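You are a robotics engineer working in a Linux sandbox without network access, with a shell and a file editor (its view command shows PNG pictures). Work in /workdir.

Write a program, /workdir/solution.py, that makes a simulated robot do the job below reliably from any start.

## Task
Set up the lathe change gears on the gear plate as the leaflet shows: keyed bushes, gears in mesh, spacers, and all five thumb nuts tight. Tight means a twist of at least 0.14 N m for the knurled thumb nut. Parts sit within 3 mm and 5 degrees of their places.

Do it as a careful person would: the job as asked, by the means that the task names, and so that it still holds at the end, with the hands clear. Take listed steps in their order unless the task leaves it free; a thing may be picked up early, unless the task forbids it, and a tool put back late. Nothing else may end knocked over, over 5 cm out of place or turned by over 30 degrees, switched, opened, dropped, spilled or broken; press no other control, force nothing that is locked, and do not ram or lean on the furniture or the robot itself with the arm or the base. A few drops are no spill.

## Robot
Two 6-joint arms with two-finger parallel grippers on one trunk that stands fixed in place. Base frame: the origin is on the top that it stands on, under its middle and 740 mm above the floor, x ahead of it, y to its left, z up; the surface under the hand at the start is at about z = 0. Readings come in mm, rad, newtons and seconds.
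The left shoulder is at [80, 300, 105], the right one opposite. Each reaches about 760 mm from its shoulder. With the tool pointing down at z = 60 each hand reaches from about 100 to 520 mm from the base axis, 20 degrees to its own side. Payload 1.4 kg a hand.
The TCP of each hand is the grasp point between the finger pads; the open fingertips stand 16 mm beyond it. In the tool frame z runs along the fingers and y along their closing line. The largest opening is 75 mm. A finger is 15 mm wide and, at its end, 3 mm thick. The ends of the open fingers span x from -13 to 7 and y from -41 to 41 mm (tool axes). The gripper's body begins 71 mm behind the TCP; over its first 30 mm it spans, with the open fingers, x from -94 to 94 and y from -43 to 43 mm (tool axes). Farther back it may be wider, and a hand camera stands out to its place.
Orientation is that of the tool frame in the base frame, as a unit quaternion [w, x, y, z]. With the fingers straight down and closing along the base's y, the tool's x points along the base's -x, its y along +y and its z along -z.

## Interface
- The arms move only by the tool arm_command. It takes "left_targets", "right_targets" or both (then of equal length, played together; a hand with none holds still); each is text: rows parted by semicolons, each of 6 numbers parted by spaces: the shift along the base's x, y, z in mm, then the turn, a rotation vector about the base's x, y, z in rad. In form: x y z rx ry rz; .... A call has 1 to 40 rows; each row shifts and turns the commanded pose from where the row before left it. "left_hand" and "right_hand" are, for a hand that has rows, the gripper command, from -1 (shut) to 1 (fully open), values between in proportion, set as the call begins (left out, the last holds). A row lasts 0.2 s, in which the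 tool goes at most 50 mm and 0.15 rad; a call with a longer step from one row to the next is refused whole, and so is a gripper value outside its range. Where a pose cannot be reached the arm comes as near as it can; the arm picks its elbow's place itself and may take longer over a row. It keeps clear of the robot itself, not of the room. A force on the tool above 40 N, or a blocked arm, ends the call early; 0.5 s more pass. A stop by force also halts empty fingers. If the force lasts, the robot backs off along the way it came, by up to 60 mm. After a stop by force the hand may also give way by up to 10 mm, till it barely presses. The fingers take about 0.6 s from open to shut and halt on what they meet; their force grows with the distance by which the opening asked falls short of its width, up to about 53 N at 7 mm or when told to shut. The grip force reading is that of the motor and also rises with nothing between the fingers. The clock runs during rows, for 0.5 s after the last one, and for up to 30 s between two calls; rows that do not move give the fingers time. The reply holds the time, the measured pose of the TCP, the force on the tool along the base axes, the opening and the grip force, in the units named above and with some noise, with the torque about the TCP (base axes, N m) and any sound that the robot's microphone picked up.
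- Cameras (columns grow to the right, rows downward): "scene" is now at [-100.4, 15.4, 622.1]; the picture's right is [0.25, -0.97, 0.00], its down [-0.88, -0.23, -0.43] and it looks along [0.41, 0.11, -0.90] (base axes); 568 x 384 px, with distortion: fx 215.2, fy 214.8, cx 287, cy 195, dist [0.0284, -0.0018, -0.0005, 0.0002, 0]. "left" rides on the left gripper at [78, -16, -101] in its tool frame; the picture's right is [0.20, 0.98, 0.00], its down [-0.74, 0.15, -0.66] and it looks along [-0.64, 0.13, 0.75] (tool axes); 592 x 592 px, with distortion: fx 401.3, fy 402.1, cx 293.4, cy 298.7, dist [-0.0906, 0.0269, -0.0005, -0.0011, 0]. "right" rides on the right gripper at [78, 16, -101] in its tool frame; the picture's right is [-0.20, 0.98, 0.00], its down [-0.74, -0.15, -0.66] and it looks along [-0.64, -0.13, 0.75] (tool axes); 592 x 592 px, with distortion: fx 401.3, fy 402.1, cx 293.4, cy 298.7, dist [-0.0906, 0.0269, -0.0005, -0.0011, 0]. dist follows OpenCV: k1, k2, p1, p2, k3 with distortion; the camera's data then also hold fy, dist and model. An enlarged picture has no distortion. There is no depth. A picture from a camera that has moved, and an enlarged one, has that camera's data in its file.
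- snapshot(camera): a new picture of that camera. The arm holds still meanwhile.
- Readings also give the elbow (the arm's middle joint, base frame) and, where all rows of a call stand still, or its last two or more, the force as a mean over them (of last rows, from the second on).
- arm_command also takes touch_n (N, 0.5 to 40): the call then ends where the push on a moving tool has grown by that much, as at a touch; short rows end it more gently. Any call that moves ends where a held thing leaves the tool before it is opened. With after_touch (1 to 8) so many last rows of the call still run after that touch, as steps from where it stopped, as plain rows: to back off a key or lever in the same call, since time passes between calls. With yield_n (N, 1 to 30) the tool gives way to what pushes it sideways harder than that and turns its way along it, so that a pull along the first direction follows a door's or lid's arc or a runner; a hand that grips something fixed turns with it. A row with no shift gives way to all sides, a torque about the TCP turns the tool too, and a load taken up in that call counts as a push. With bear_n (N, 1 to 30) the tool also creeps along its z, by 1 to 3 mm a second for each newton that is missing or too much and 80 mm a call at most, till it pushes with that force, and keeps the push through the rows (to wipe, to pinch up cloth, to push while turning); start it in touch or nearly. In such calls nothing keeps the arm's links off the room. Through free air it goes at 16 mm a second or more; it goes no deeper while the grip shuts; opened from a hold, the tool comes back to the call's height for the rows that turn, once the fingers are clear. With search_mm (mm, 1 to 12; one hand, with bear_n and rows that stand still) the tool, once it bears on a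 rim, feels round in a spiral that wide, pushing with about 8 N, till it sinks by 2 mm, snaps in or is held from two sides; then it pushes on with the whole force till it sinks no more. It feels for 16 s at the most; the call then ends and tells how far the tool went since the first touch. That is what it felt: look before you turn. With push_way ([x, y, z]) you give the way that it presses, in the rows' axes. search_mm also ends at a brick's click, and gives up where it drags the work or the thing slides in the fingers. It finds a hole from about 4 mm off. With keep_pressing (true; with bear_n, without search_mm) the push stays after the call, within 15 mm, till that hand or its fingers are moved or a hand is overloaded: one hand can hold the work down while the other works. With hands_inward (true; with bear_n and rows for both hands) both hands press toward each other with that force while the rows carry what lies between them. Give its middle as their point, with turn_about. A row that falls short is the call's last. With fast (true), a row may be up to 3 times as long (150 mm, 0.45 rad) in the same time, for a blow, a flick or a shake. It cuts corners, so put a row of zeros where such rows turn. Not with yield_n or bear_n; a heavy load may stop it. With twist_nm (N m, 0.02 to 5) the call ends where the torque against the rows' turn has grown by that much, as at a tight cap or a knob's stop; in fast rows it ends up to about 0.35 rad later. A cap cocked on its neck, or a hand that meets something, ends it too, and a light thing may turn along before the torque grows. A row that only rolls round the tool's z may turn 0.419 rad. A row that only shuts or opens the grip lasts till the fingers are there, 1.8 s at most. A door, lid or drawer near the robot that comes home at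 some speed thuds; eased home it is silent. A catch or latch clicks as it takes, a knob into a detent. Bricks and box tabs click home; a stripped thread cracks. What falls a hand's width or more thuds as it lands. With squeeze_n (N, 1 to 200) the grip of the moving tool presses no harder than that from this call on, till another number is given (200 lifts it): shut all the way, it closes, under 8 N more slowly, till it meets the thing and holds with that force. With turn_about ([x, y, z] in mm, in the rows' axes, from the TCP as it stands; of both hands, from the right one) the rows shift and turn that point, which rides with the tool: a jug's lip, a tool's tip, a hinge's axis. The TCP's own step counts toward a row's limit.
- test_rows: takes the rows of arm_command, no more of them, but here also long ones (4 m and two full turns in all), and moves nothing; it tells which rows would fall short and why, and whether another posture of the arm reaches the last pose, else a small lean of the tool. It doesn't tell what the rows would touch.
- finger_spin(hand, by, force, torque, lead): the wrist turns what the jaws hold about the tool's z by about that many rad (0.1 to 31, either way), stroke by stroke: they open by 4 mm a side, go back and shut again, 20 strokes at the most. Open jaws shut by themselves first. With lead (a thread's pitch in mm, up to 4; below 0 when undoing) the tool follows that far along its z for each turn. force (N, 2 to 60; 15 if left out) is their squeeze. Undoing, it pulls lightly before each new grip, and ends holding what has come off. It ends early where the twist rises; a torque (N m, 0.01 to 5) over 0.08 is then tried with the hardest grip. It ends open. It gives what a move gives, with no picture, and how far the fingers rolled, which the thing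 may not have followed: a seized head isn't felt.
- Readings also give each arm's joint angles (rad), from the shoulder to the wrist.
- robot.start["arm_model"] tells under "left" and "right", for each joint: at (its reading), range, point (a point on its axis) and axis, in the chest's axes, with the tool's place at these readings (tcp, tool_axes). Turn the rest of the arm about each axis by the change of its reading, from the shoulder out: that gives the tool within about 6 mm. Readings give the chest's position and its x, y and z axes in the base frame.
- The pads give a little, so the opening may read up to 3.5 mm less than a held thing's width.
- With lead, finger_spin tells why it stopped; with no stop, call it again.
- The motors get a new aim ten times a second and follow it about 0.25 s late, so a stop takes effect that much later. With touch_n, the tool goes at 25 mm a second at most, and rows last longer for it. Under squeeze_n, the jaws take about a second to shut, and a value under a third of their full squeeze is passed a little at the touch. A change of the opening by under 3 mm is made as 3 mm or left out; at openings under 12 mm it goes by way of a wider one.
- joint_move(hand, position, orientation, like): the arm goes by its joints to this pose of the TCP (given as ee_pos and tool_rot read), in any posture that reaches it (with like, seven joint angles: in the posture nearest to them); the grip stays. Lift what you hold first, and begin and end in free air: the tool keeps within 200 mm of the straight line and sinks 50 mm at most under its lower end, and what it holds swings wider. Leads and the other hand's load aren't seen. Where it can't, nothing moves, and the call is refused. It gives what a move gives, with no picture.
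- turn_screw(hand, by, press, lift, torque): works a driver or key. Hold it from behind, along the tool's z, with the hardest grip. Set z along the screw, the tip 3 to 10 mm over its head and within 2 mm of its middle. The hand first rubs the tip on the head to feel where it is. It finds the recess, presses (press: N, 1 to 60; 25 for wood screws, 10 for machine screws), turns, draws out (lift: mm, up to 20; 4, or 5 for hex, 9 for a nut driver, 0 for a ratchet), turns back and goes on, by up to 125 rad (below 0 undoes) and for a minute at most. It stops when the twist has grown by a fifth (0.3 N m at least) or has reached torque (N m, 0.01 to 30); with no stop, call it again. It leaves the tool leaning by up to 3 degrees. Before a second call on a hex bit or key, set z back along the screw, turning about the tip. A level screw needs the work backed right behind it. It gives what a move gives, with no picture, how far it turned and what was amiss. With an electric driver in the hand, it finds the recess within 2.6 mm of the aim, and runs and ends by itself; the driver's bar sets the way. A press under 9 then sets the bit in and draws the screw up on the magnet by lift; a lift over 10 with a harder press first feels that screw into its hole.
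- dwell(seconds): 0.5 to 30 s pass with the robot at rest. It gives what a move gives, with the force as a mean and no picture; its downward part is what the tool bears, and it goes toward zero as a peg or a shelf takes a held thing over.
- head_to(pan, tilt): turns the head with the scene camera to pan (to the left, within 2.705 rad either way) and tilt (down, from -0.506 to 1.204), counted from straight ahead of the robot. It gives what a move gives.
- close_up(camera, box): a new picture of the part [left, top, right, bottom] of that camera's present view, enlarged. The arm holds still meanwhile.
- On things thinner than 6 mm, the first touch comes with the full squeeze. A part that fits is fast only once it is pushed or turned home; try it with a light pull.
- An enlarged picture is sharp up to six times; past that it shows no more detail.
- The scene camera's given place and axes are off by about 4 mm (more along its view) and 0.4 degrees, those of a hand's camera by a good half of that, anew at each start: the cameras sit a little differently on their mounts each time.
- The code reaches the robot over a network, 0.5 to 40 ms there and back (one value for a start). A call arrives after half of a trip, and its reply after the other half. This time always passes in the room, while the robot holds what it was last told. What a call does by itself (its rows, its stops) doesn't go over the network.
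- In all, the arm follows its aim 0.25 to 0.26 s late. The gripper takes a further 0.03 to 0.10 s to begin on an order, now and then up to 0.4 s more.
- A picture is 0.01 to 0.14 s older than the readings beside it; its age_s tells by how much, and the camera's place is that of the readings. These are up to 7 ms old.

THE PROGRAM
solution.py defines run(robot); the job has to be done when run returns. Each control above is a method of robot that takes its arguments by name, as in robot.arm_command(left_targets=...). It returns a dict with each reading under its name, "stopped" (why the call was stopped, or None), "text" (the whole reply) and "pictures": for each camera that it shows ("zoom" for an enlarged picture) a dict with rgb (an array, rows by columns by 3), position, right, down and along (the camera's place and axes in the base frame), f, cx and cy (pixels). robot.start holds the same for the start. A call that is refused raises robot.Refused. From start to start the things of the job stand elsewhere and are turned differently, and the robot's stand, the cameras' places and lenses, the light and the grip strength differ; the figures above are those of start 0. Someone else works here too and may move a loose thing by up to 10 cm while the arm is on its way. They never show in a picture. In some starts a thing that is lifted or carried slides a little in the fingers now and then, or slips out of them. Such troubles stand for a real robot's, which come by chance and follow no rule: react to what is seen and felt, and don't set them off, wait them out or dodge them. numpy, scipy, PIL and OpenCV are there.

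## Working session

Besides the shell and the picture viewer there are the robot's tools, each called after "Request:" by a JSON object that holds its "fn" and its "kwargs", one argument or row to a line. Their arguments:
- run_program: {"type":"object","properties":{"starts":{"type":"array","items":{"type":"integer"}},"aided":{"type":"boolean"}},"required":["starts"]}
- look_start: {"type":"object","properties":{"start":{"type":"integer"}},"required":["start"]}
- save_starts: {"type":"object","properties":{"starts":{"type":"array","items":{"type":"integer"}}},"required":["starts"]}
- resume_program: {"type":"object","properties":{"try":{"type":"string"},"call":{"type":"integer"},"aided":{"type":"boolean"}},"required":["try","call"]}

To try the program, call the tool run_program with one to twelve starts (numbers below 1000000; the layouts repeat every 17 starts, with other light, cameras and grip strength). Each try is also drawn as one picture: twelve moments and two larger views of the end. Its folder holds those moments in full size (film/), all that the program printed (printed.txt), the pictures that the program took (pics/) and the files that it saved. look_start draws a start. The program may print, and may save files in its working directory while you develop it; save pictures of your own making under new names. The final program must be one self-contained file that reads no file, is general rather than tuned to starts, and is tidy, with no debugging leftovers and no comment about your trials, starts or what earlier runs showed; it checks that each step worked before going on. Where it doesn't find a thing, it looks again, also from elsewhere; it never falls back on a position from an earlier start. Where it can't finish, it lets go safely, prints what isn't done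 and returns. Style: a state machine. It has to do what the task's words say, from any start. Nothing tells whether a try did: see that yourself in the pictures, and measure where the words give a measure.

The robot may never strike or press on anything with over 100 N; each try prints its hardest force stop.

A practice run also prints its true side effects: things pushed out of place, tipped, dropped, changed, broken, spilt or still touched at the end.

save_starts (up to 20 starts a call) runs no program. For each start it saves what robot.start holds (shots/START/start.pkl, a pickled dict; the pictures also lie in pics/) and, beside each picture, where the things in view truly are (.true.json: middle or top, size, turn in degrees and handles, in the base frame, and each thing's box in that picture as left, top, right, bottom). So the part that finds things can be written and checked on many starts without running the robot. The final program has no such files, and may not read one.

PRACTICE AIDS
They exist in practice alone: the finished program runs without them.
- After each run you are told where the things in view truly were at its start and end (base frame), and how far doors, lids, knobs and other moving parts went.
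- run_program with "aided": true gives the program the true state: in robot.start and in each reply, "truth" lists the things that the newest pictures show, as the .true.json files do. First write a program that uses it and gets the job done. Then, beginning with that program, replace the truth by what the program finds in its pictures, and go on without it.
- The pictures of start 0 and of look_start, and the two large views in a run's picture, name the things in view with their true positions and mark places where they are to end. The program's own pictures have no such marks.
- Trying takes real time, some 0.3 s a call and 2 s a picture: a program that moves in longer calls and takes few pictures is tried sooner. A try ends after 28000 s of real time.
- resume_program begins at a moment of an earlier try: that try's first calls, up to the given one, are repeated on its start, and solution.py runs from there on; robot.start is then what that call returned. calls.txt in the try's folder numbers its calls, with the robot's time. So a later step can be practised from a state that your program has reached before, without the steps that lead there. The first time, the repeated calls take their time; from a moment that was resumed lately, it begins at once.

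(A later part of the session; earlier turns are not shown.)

```bash
cd /workdir; ls; ls src dev runs; wc -l src/*.py; cat src/a_geom.py src/b_shape.py
```

```text
dev
mont.py
pics
runs
shots
solution.py
src
start0
tmp
dev:
__pycache__
a1.py
a2.py
a3.py
a4.py
a5.py
a6.py
a7.py
a8.py
a9.py
b1.py
b2.py
b3.py
b4.py
base.py
bundle.py
c1.py
c2.py
fix.pkl
kin0.py
l1.py
l2.py
l3.py
l4.py
l5.py
l6.py
l7.py
m1.py
parts0.py
rec.py
shapes0.py
sk.py
util.py

runs:
002_start0
003_start0
004_start0
005_start0
006_start0
007_start0
007_start1
008_start0
009_start0
010_start0
011_start0
012_start0
013_start0
014_start0

src:
__pycache__
a_geom.py
b_shape.py
c_vision.py
d_parts.py
e_find.py
f_bench.py
g_arm.py
  141 src/a_geom.py
   99 src/b_shape.py
  204 src/c_vision.py
  154 src/d_parts.py
  127 src/e_find.py
   72 src/f_bench.py
  338 src/g_arm.py
 1135 total
"""Sets up the lathe change gears on the gear plate, as the leaflet shows.

Lengths are in mm and angles in rad. A pose is a 4 x 4 matrix.
"""
import itertools
from dataclasses import dataclass, field

import cv2
import numpy as np
from scipy import ndimage
from scipy.sparse.csgraph import dijkstra
from scipy.spatial.distance import cdist
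from scipy.spatial.transform import Rotation

# ---------------------------------------------------------------- geometry

DEG = np.pi / 180
UP = np.array([0.0, 0.0, 1.0])
FINGERS_DOWN = np.diag([-1.0, 1.0, -1.0])
norm = np.linalg.norm


def turn(vector):
    return cv2.Rodrigues(np.asarray(vector, float))[0]


def turn_z(angle):
    c, s = np.cos(angle), np.sin(angle)
    return np.array([[c, -s, 0], [s, c, 0], [0, 0, 1]])


def turn_vector(matrix):
    return Rotation.from_matrix(matrix[:3, :3]).as_rotvec()


def pose(rotation=None, place=(0, 0, 0)):
    result = np.eye(4)
    if rotation is not None:
        result[:3, :3] = rotation[:3, :3]
    result[:3, 3] = place
    return result


def upright(x, y, z=0.0, yaw=0.0):
    return pose(turn_z(yaw), (x, y, z))


def inverse(frame):
    return pose(frame[:3, :3].T, -frame[:3, :3].T @ frame[:3, 3])


def apply(frame, points):
    return np.asarray(points, float) @ frame[:3, :3].T + frame[:3, 3]


def nudge(step):
    """The pose of a small step: a shift, then a rotation vector."""
    return pose(turn(step[3:]), step[:3])


def step_of(frame):
    return np.r_[frame[:3, 3], turn_vector(frame)]


def offset(goal, start):
    """The shift and the turn, in the outer axes, that lead from start to goal."""
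    return np.r_[goal[:3, 3] - start[:3, 3], turn_vector(goal[:3, :3] @ start[:3, :3].T)]


def shifted(frame, step):
    """The frame after a shift and, if given, a turn in the outer axes."""
    rotation = turn(step[3:]) @ frame[:3, :3] if len(step) > 3 else frame
    return pose(rotation, frame[:3, 3] + step[:3])


def raised(frame, height):
    return shifted(frame, height * UP)


def yaw_of(frame):
    return np.arctan2(frame[1, 0] - frame[0, 1], frame[0, 0] + frame[1, 1])


def lean_of(frame):
    return np.arccos(np.clip(frame[2, 2], -1, 1))


def wrap(angle, period=2 * np.pi):
    return (angle + period / 2) % period - period / 2


def unit(vectors):
    return vectors / np.maximum(norm(vectors, axis=-1, keepdims=True), 1e-12)


def ring(radius, count, first=0.0, last=2 * np.pi):
    angles = np.linspace(first, last, count, endpoint=last - first < 6.28)
    return radius * np.c_[np.cos(angles), np.sin(angles)]


def at_height(points, z):
    return np.c_[points, np.full(len(points), float(z))]


def grid(*axes):
    """All combinations of the values along the axes, one a row."""
    return np.stack(np.meshgrid(*axes, indexing="ij"), -1).reshape(-1, len(axes)).astype(float)


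def nearest_rotation(matrix):
    u, _, v = np.linalg.svd(matrix)
    return u @ v


def poses(rotations, places):
    result = np.zeros(rotations.shape[:-2] + (4, 4))
    result[..., :3, :3], result[..., :3, 3], result[..., 3, 3] = rotations, places, 1
    return result


def hand_poses(places, headings, tilts, point=(0, 0, 0)):
    """Tool poses with a level closing line, whose `point` lies at the places.

    The camera looks along the heading; a positive tilt swings the fingers from down toward it.
    """
    headings, tilts = np.broadcast_arrays(headings, tilts)
    rotations = Rotation.from_euler("ZY", np.stack([headings, np.pi - tilts], -1)).as_matrix()
    return poses(rotations, places - rotations @ point if np.ndim(point) == 1 else
                 places - np.einsum("nij,nj->ni", rotations, point))


def heading_of(vectors):
    return np.arctan2(vectors[..., 1], vectors[..., 0])


def carried(frames, balls):
    """Balls (x, y, z, radius) that ride on each of several frames."""
    centres = balls[:, :3] @ np.swapaxes(frames[..., :3, :3], -1, -2) + frames[..., None, :3, 3]
    return np.concatenate([centres, np.broadcast_to(balls[:, 3:], centres[..., :1].shape)], -1)
def note(*a): pass  #X
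def deg(x): return np.r_[x[:3], x[3:] / DEG]  #D
from a_geom import *
# ---------------------------------------------------------------- shapes


class Shape:
    """The edges of a thing, with a map of its heights that tells what it hides.

    An edge point has a place, a direction and a vector across each of the two faces that meet there.
    """

    def __init__(self, half_size, cell):
        self.samples, self.marks, self.cones = [], [], []
        self.half_size, self.cell = np.array(half_size, float), cell
        columns, rows = np.ceil(2 * self.half_size / cell).astype(int) + 1
        self.heights = np.full((rows, columns), -1.0, np.float32)
        self.top = 0.0

    def add(self, points, ways, one_side, other_side, mark=False):
        """Adds edge points. Marked ones tell which way round the thing is."""
        self.samples.append(np.stack(np.broadcast_arrays(points, ways, one_side, other_side), 1))
        self.marks.append(np.full(len(points), mark))

    def sweep(self, points, normals, profile, mark=False):
        """Adds the inner corners of a profile of (outward, z) that runs along an outline."""
        layers = [at_height(points + out * normals, z) for out, z in profile]
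        ways = at_height(normals[:, ::-1] * (-1, 1), 0)
        for before, here, after in zip(layers, layers[1:], layers[2:]):
            self.add(here, ways, before - here, after - here, mark)

    def straight(self, start, end, profile, count, mark=False):
        """Sweeps a profile along a line whose outward side is its right."""
        way = np.subtract(end, start, dtype=float)
        shares = (np.arange(count)[:, None] + 1.0) / (count + 1)
        self.sweep(start + shares * way, np.tile(unit(way[::-1] * (1, -1)), (count, 1)), profile, mark)

    def round(self, profile, count, centre=(0, 0), first=0.0, last=2 * np.pi):
        """Sweeps a profile of (radius, z) round a centre."""
        self.sweep(np.tile(centre, (count, 1)), ring(1.0, count, first, last), profile)

    def post(self, before, corner, after, low, high, count, mark=False):
        """Adds the upright edge at a corner of an outline."""
        points = np.c_[np.tile(corner, (count, 1)), np.linspace(low, high, count + 2)[1:-1]]
        self.add(points, UP, np.r_[np.subtract(before, corner), 0],
                 np.r_[np.subtract(after, corner), 0], mark)

    def wire(self, corners, spacing):
        """Adds a line through corners that shows from every side."""
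        for start, end in zip(corners, corners[1:]):
            points = np.linspace(start, end, int(4 + norm(end - start) / spacing))[1:-1]
            self.add(points, unit(end - start), UP + 0.3, UP + 0.3)

    def cone(self, low, high, count, centre=(0, 0)):
        """Adds the outline of a round face from (radius, z) low to (radius, z) high."""
        for radius, z in np.linspace(low, high, count + 2)[1:-1]:
            self.cones.append((*centre, z, radius, (high[0] - low[0]) / (high[1] - low[1])))

    def fill(self, outline, z):
        cells = np.round((np.asarray(outline) + self.half_size) / self.cell * 16)
        cv2.fillPoly(self.heights, [cells.astype(np.int32)], float(z), shift=4)
        self.top = max(self.top, z)

    def finish(self):
        self.heights = cv2.erode(self.heights, np.ones((3, 3)))
        self.samples = np.concatenate(self.samples)
        self.cones = np.reshape(self.cones, (-1, 5))
        self.marks = np.concatenate(self.marks + [np.zeros(2 * len(self.cones), bool)])
        return self

    def edges(self, eye):
        """All edge points, their directions and how far the next edge seems to be from each."""
        points, ways, one_side, other_side = self.samples.transpose(1, 0, 2)
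        across = unit(np.cross(points - eye, ways))
        one, other = (one_side * across).sum(1), (other_side * across).sum(1)
        found = [(points, ways, np.where(one * other > 0, np.inf, np.minimum(abs(one), abs(other))))]
        centres, radii, slopes = self.cones[:, :3], self.cones[:, 3], self.cones[:, 4]
        away = eye - centres
        spread = (radii + slopes * away[:, 2]) / np.maximum(norm(away[:, :2], axis=1), 1e-6)
        for side in (-1, 1):
            angles = np.arctan2(away[:, 1], away[:, 0]) + side * np.arccos(np.clip(spread, -1, 1))
            rays = np.c_[np.cos(angles), np.sin(angles), 0 * angles]
            found.append((centres + rays * radii[:, None], unit(rays * slopes[:, None] + UP),
                          np.where(abs(spread) < 0.5, np.inf, 0)))
        return [np.concatenate(column) for column in zip(*found)]

    def hides(self, points, eye):
        """Which of the points this thing hides from the eye (all in its own frame)."""
        rays = unit(eye - points)
        rays[abs(rays) < 1e-9] = 1e-9
        low = (np.r_[-self.half_size, 0] - points) / rays
        high = (np.r_[self.half_size, self.top] - points) / rays
        enter = np.maximum(np.minimum(low, high).max(1), 0.3)
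        leave = np.maximum(low, high).min(1)
        hidden = leave > enter
        shares = np.linspace(0, 1, 28) ** 1.6
        along = enter[hidden, None] + shares * (leave - enter)[hidden, None]
        probes = points[hidden, None] + along[..., None] * rays[hidden, None]
        cells = np.round((probes[..., :2] + self.half_size) / self.cell).astype(int)
        hidden[hidden] = (self.heights[cells[..., 1], cells[..., 0]] > probes[..., 2] + 0.1).any(1)
        return hidden
```

```bash
cd /workdir; cat src/c_vision.py src/d_parts.py
```

```text
from b_shape import *
# ---------------------------------------------------------------- fitting shapes to pictures


class View:
    """A picture with its lens. `pose` is the camera's pose as the robot reads it."""

    def __init__(self, picture):
        self.rgb = np.ascontiguousarray(picture["rgb"], np.uint8)
        self.size = np.array(self.rgb.shape[1::-1])
        self.focal = np.array([picture["f"], picture.get("fy", picture["f"])])
        self.centre = np.array([picture["cx"], picture["cy"]]) - 0.5
        self.dist = np.array(picture.get("dist", np.zeros(5)), float)
        axes = np.c_[picture["right"], picture["down"], picture["along"]]
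        self.pose = pose(nearest_rotation(axes), picture["position"])
        self.tone = cv2.GaussianBlur(np.log(self.rgb + np.float32(25)) * 100, (0, 0), 0.8)
        self.clear = np.ones(self.rgb.shape[:2], np.uint8)
        self.maps = {}

    def project(self, points):
        """Pixels of points that are given in the camera's frame."""
        flat = np.clip(points[..., :2] / np.maximum(points[..., 2:], 1.0), -3, 3)
        x, y = flat[..., 0], flat[..., 1]
        k1, k2, p1, p2, k3 = self.dist
        r2 = np.minimum(x * x + y * y, 4.0)
        gain = 1 + r2 * (k1 + r2 * (k2 + r2 * k3))
        bent = np.stack([x * gain + 2 * p1 * x * y + p2 * (r2 + 2 * x * x),
                         y * gain + 2 * p2 * x * y + p1 * (r2 + 2 * y * y)], -1)
        return bent * self.focal + self.centre

    def box_round(self, point, radius):
        """The part of the picture that holds a ball round a point (camera frame), for enlarging."""
        half = np.clip(radius * self.focal[0] * norm(point) / point[2] ** 2 / self.size.min(), 1 / 12, 0.5)
        middle = np.clip(self.project(point), half * self.size, (1 - half) * self.size)
        return [int(value) for value in np.r_[middle - half * self.size, middle + half * self.size]]

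    def shows(self, pixels, border=4):
        inside = ((pixels >= border) & (pixels < self.size - 1 - border)).all(-1)
        cells = np.clip(np.round(pixels), 0, self.size - 1).astype(int)
        return inside & (self.clear[cells[..., 1], cells[..., 0]] > 0)

    def sample(self, pixels, image=None):
        flat = np.asarray(pixels, np.float32).reshape(-1, 2)
        padded = np.resize(flat, (len(flat) // 1000 + 1, 1000, 2))
        values = cv2.remap(self.tone if image is None else image, padded, None,
                           cv2.INTER_LINEAR, borderMode=cv2.BORDER_REPLICATE)
        values = values.reshape(padded.size // 2, -1)
        return values[:len(flat)].reshape(*np.shape(pixels)[:-1], values.shape[1])

    def trace(self, points, ways):
        """Pixels of edge points (camera frame) and the edges' normals there."""
        pixels = self.project(points)
        along = unit(self.project(points + 0.05 * ways) - pixels)
        return pixels, along[..., ::-1] * (-1, 1)

    def contrast(self, pixels, normals, width=1.2):
        """How surely, from 0 to 1, an edge with this normal passes through each pixel."""
        along = normals[..., ::-1] * (-1, 1)
        across, beside = (norm(self.sample(pixels + width * way) - self.sample(pixels - width * way),
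                               axis=-1) for way in (normals, along))
        return np.maximum(across - beside, 0) / (across + beside + 12)

    def edge_maps(self, shrink):
        """For eight directions of the normal: how well each pixel of a smaller copy suits it."""
        if shrink not in self.maps:
            small = cv2.resize(self.tone, None, fx=1 / shrink, fy=1 / shrink, interpolation=cv2.INTER_AREA)
            slope = (cv2.Sobel(small, -1, 1, 0) + 1j * cv2.Sobel(small, -1, 0, 1)) / 4
            doubled = (slope ** 2).sum(-1)
            doubled /= abs(doubled) + 8.0 ** 2
            doubled *= cv2.resize(self.clear, small.shape[1::-1], interpolation=cv2.INTER_NEAREST)
            self.maps[shrink] = [(doubled * np.exp(-0.25j * np.pi * k)).real.astype(np.float32)
                                 for k in range(8)]
        return self.maps[shrink]

    def match(self, pixels, normals, shrink, reach):
        """How well the edges suit the picture at each shift of up to `reach` shrunk pixels."""
        maps = self.edge_maps(shrink)
        rows, columns = maps[0].shape
        kinds = np.round(np.arctan2(normals[:, 1], normals[:, 0]) * 8 / np.pi).astype(int) % 8
        corners = np.round((pixels + 0.5) / shrink - 0.5).astype(int) - reach
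        side = 2 * reach + 1
        scores = np.zeros((side, side), np.float32)
        for (x, y), kind in zip(corners, kinds):
            left, top, right, bottom = max(x, 0), max(y, 0), min(x + side, columns), min(y + side, rows)
            if right > left and bottom > top:
                scores[top - y:bottom - y, left - x:right - x] += maps[kind][top:bottom, left:right]
        return scores / max(len(pixels), 1)

    def steps_near(self, pixels, normals, reach, count=4):
        """The strongest steps in tone along each normal: their distances and their weights."""
        spacing = max(1.0, reach / 14)
        offsets = np.arange(-np.ceil(reach / spacing) - 2, np.ceil(reach / spacing) + 3) * spacing
        lines = pixels[:, None] + offsets[:, None] * normals[:, None]
        along = (normals[:, ::-1] * (-1, 1))[:, None]
        tones = np.mean([self.sample(lines + k * along) for k in (-1.5, 0, 1.5)], 0)
        slopes = norm(tones[:, 2:] - tones[:, :-2], axis=-1)
        before, here, after = slopes[:, :-2], slopes[:, 1:-1], slopes[:, 2:]
        peaks = np.where((here > before) & (here >= after), here, 0)
        fine = 0.5 * (before - after) / np.minimum(before - 2 * here + after, -1e-6)
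        best = np.argsort(-peaks, axis=1)[:, :count]
        peaks = np.maximum(np.take_along_axis(peaks, best, 1) - 3, 0)
        places = offsets[2:-2][best] + spacing * np.clip(np.take_along_axis(fine, best, 1), -1, 1)
        return places, peaks / (peaks + 10) * np.sqrt(peaks / (peaks[:, :1] + 1e-6))


@dataclass
class Fit:
    pose: np.ndarray          # the thing in the camera's frame
    weight: np.ndarray        # what the pictures tell of a small step of it (inverse covariance)
    share: float              # the share of its visible edges that were found
    count: int                # how many edge points were in view
    likeness: float = 0.0     # how well the directions of its edges agree with the picture
    key: float = 0.0          # how clearly its key or keyway shows


def visible_edges(group, frame, blockers=(), room=0.5, marked=False):
    """The edges of a group of (shape, pose) that the camera sees with some room round them."""
    eye = inverse(frame)[:3, 3]
    found = []
    for shape, place in group:
        points, ways, rooms = shape.edges(apply(inverse(place), eye))
        found.append((apply(place, points), ways @ place[:3, :3].T, rooms, shape.marks))
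    points, ways, rooms, marks = (np.concatenate(column) for column in zip(*found))
    seen = (rooms > room) & (norm(np.cross(ways, unit(points - eye)), axis=1) > 0.2)
    if marked:
        seen &= marks
    for shape, place in itertools.chain(group, blockers):
        back = inverse(place)
        seen[seen] = ~shape.hides(apply(back, points[seen]), apply(back, eye))
    return points[seen], ways[seen], marks[seen]


def fit_pose(views, group, start, spread, reaches, blockers=(), prior=None):
    """Moves a group of shapes from `start` (camera frame) until its edges lie on those in the views.

    `spread` says how far it may be from `prior` along and about its own axes; `reaches` are the
    distances within which edges are sought, pass by pass.
    """
    frame, prior = start, start if prior is None else prior
    stiffness = np.diag(np.asarray(spread, float) ** -2.0)
    weight, found, count = np.zeros((6, 6)), 0.0, 0
    for reach in reaches:
        points, ways, _ = visible_edges(group, frame, blockers, 1.2 * reach)
        seen = apply(frame, points)
        sets = []
        for view in views:
            pixels, normals = view.trace(seen, ways @ frame[:3, :3].T)
            ok = view.shows(pixels) & (seen[:, 2] > 20)
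            if ok.sum() > 3:
                scale = view.focal[0] / np.median(seen[ok, 2])
                span = max(reach * scale, 2.5)
                steps = view.steps_near(pixels[ok], normals[ok], span)
                sets.append((view, points[ok], pixels[ok], normals[ok], *steps, span, scale))
        for narrowing in (0.6, 0.45, 0.35, 0.28):
            weight, pull, found, count = np.zeros((6, 6)), np.zeros(6), 0.0, 0
            for view, own, pixels, normals, places, strengths, span, scale in sets:
                seen = apply(frame, own)
                now = view.project(seen)
                misses = places - ((now - pixels) * normals).sum(1)[:, None]
                odds = strengths * np.exp(-0.5 * (misses / (narrowing * span)) ** 2)
                total = odds.sum(1) + 1e-9
                miss = (odds * misses).sum(1) / total
                trust = total / (total + 0.25) / (0.6 ** 2 + (0.08 * scale) ** 2)
                slope = np.stack([((view.project(seen + 0.01 * axis) - now) * normals).sum(1) / 0.01
                                  for axis in frame[:3, :3].T], 1)
                rows = np.c_[slope, np.cross(own, slope)]
                weight += rows.T @ (rows * trust[:, None])
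                pull += rows.T @ (trust * miss)
                close = abs(misses) < max(0.9, 0.22 * scale)
                found += (close & (strengths > 0.15)).any(1).sum()
                count += len(own)
            drift = step_of(inverse(prior) @ frame)
            frame = frame @ nudge(np.linalg.solve(weight + stiffness, 1.3 * pull - stiffness @ drift))
    return Fit(frame, weight, found / max(count, 1), count)


def seek(view, group, frame, reach, grain=0.6, blockers=()):
    """Slides a group's picture by up to `reach` mm to where it suits best: (score, frame)."""
    points, ways, marks = visible_edges(group, frame, blockers, grain)
    seen = apply(frame, points[~marks])
    pixels, normals = view.trace(seen, ways[~marks] @ frame[:3, :3].T)
    near = (abs(pixels - view.size / 2) < view.size).all(1)
    if near.sum() < 10:
        return 0.0, frame
    middle = np.median(seen[near], 0)
    scale = view.focal[0] / middle[2]
    shrink = max(1, round(grain * scale))
    cells = int(np.ceil(reach * scale / shrink))
    scores = cv2.GaussianBlur(view.match(pixels[near], normals[near], shrink, cells), (0, 0), 0.7)
    shift = (np.array(np.unravel_index(scores.argmax(), scores.shape))[::-1] - cells) * shrink
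    swing = np.cross(unit(middle), unit(middle + np.r_[shift / scale, 0]))
    return float(scores.max()), pose(turn(swing)) @ frame


def mark_scores(view, shape, frame, yaws, blockers=()):
    """How well the key or keyway suits the picture with the part turned by each yaw."""
    scores = []
    for yaw in yaws:
        points, ways, marks = visible_edges([(shape, pose(turn_z(yaw)))], frame, blockers, marked=True)
        pixels, normals = view.trace(apply(frame, points), ways @ frame[:3, :3].T)
        ok = view.shows(pixels)
        width = max(1.2, 0.25 * view.focal[0] / frame[2, 3])
        scores.append((view.contrast(pixels[ok], normals[ok], width) - 0.12).sum() / np.sqrt(ok.sum() + 8))
    return np.array(scores)
from c_vision import *
# ---------------------------------------------------------------- the kit

PLATE_HALF = np.array([149.5, 61.7])
PLATE_TOP = 22.0
SHOULDER = 49.2
STUD_TOP = 60.6
STUDS = np.array([(-90.5, 0.95), (-47.91, 20.8), (-3.5, 0.09), (47.2, 18.57), (89.79, -1.28)])
FLANGE = 4.0
BUSH_HEIGHT = 27.0
GEAR_HEIGHT = 11.0
NUT_HEIGHT = 15.0
LEAFLET_SIZE = np.array([420.0, 297.0])
LEAFLET_LEAN = 30 * DEG
LEAFLET_DEPTH = 190.0
SQUARE = np.array([(-1, -1), (1, -1), (1, 1), (-1, 1), (-1, -1)])


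def plate_shape():
    shape = Shape((153, 66), 0.25)
    foot = SQUARE * PLATE_HALF + (0, 1.93)
    corners = SQUARE * (117.38, 47.46)
    side = [(0, 7.1), (10.69, 7.1), (10.69, PLATE_TOP - 2.2), (8.64, PLATE_TOP), (0, PLATE_TOP)]
    quarters = [((k + 2) * np.pi / 2, (k + 3) * np.pi / 2) for k in range(4)]
    shape.fill(foot, 4.7)
    for k in range(4):
        shape.straight(foot[k], foot[k + 1], [(-9, 0.9), (0, 0.9), (0, 4.7), (-2, 4.7)], (50, 22)[k % 2])
        shape.straight(corners[k], corners[k + 1], side, (44, 20)[k % 2])
        shape.round(side, 6, corners[k], *quarters[k])
        bolt = SQUARE[k] * (139.05, 50.12) + (0, 1.93)
        shape.round([(12, 6.4), (6.37, 6.4), (5, 6.4)], 14, bolt)
        shape.fill(ring(4.6, 12) + bolt, 11)
    for radius, z in side[2:4]:
        shape.fill(np.vstack([ring(radius, 8, *quarters[k]) + corners[k] for k in range(4)]), z)
    for stud in STUDS:
        shape.round([(0, PLATE_TOP), (4.84, PLATE_TOP), (4.84, SHOULDER - 0.6), (3, STUD_TOP), (0, STUD_TOP)],
                    16, stud)
        shape.cone((4.84, PLATE_TOP), (4.84, SHOULDER), 8, stud)
        shape.fill(ring(4.84, 24) + stud, SHOULDER - 0.6)
        shape.fill(ring(3.9, 24) + stud, STUD_TOP - 1)
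    return shape.finish()


def on_leaflet(points):
    """Places on the leaflet's face, counted from the middle of its lower edge, in the leaflet's frame."""
    return np.asarray(points, float) @ [(1, 0, 0), (0, np.sin(LEAFLET_LEAN), np.cos(LEAFLET_LEAN))] + 3 * UP


LEAFLET_FACE = (SQUARE[:4] + (0, 1)) * LEAFLET_SIZE / 2
LEAFLET_PRINT = np.array([[(19, 9), (185, 9), (185, 78), (19, 78)],
                          [(-187.5, 38), (-29.5, 9.5), (-13.5, 54.5), (-169, 83.5)],
                          [(-197, 220), (-113, 205), (-105.5, 228), (-186.5, 244.5)],
                          [(-196, 275), (92, 275), (92, 294), (-196, 294)]])


def leaflet_shape():
    shape = Shape((1, 1), 1)
    for outline in (LEAFLET_FACE, *LEAFLET_PRINT[:3]):
        shape.wire(on_leaflet(outline[[0, 1, 2, 3, 0]]), 8)
    return shape.finish()


def add_keyed_bore(shape, radius, wall):
    half, depth = 2.32, radius + 2.54
    gap = np.arcsin(half / radius)
    mouth = radius * np.cos(gap)
    shape.round([(wall, 0), (radius, 0), (radius, GEAR_HEIGHT), (wall, GEAR_HEIGHT)], 40,
                first=gap + 0.08, last=2 * np.pi - gap - 0.08)
    keyway = [(mouth, -half), (depth, -half), (depth, half), (mouth, half)]
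    for start, end, count in zip(keyway, keyway[1:], (4, 6, 4)):
        shape.straight(start, end, [(0, 0), (0, GEAR_HEIGHT), (3, GEAR_HEIGHT)], count, mark=True)
    shape.fill(ring(radius, 48), -1)
    shape.fill(keyway, -1)


def spacer_shape():
    shape = Shape((15, 15), 0.1)
    shape.round([(8, 0), (13.92, 0), (13.92, GEAR_HEIGHT), (8, GEAR_HEIGHT)], 60)
    shape.cone((13.92, 0), (13.92, GEAR_HEIGHT), 5)
    shape.fill(ring(13.92, 64), GEAR_HEIGHT)
    add_keyed_bore(shape, 8.07, 13.92)
    return shape.finish()


def gear_shape(teeth):
    """A gear of module 2, whose pitch radius equals its count of teeth. A tooth faces the keyway."""
    shape = Shape((teeth + 3, teeth + 3), 0.1)
    flank = np.array([(-2.52, 1.62), (-1, 1.6), (0, 1.34), (1, 0.98), (2, 0.47)]) + (teeth, 0)
    tooth = np.vstack([flank * (1, -1), flank[::-1]])
    outline = np.vstack([tooth @ turn_z(2 * np.pi * k / teeth)[:2, :2].T for k in range(teeth)])
    side = [(-2, 0.45), (0, 0.45), (0, 10.42), (-2, 10.42)]
    for k, (corner, after) in enumerate(zip(outline, np.roll(outline, -1, 0))):
        shape.straight(corner, after, side if 1 < k % 10 < 7 else side[1:], 1)
        if k % 10 in (4, 5):
            shape.post(outline[k - 1], corner, after, 0, GEAR_HEIGHT, 2)
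    shape.fill(outline, 10.42)
    shape.fill(ring(teeth - 3.5, 64), GEAR_HEIGHT)
    add_keyed_bore(shape, 8.07, teeth - 3)
    return shape.finish()


def bush_shape():
    shape, top = Shape((14, 14), 0.1), BUSH_HEIGHT
    shape.round([(5, 0), (13, 0), (13, FLANGE - 0.8), (12.72, FLANGE), (7.84, FLANGE)], 60)
    shape.round([(13, FLANGE), (7.84, FLANGE), (7.84, top - 1.07), (6.97, top), (5.85, top),
                 (5.14, top - 0.81), (5.14, 0)], 40)
    shape.cone((7.84, FLANGE), (7.84, top - 1), 12)
    key = [(7.6, -1.89), (10.3, -1.89), (10.3, 1.89), (7.6, 1.89)]
    shape.straight(key[1], key[2], [(3, FLANGE), (0, FLANGE), (0, top - 4.3), (-2.5, top - 3), (-2.5, top)],
                   6, mark=True)
    for k in (1, 2):
        shape.post(*key[k - 1:k + 2], FLANGE, top - 4.3, 6, mark=True)
        ramp = np.linspace((*key[k], top - 4.3), (7.7, key[k][1], top - 3), 6)[1:-1]
        shape.add(ramp, unit(ramp[1] - ramp[0]), -5 * UP, np.array([0, -2 * key[k][1], 0]), mark=True)
    for outline, z in [(ring(13, 64), FLANGE - 0.8), (ring(12.72, 64), FLANGE), (key, top - 4.3),
                       (ring(7.84, 48), top - 1.07), (ring(6.97, 48), top), (ring(5.85, 48), top - 0.81),
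                       (ring(5.14, 48), -1)]:
        shape.fill(outline, z)
    return shape.finish()


def nut_shape():
    shape, top = Shape((13, 13), 0.1), NUT_HEIGHT
    outline = ring(1, 64) * np.tile([12, 11.3], 32)[:, None]
    for corner, after in zip(outline, np.roll(outline, -1, 0)):
        shape.straight(corner, after, [(-3, 1.7), (0, 1.7), (0, top - 0.7), (-6, top)], 1)
    shape.round([(11, top), (4.88, top), (4.16, top - 0.88), (4.16, 0)], 32)
    shape.cone((11.95, 1), (11.95, top), 6)
    for edge, z in [(outline, top - 0.7), (ring(10.8, 48), top), (ring(4.88, 48), top - 0.88),
                    (ring(4.16, 48), -1)]:
        shape.fill(edge, z)
    return shape.finish()


@dataclass(eq=False)
class Kind:
    name: str
    shape: Shape
    radius: float
    height: float
    width: float              # between the fingers
    tips: float               # the fingertips' height over its underside when it is held
    teeth: int = 0            # teeth or ribs round it
    keyed: bool = True


PLATE = plate_shape()
LEAFLET = leaflet_shape()
BUSH = Kind("keyed bush", bush_shape(), 13, BUSH_HEIGHT, 15.7, 9)
SPACER = Kind("spacer", spacer_shape(), 14, GEAR_HEIGHT, 27.8, 2.5)
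NUT = Kind("thumb nut", nut_shape(), 12, NUT_HEIGHT, 24, 3.5, teeth=32, keyed=False)
GEARS = {n: Kind(f"gear {n}", gear_shape(n), n + 2, GEAR_HEIGHT, 2 * n + 4, 2.5, teeth=n)
         for n in (20, 22, 24, 25, 26, 27, 28)}
KINDS = [BUSH, SPACER, NUT, *GEARS.values()]
```

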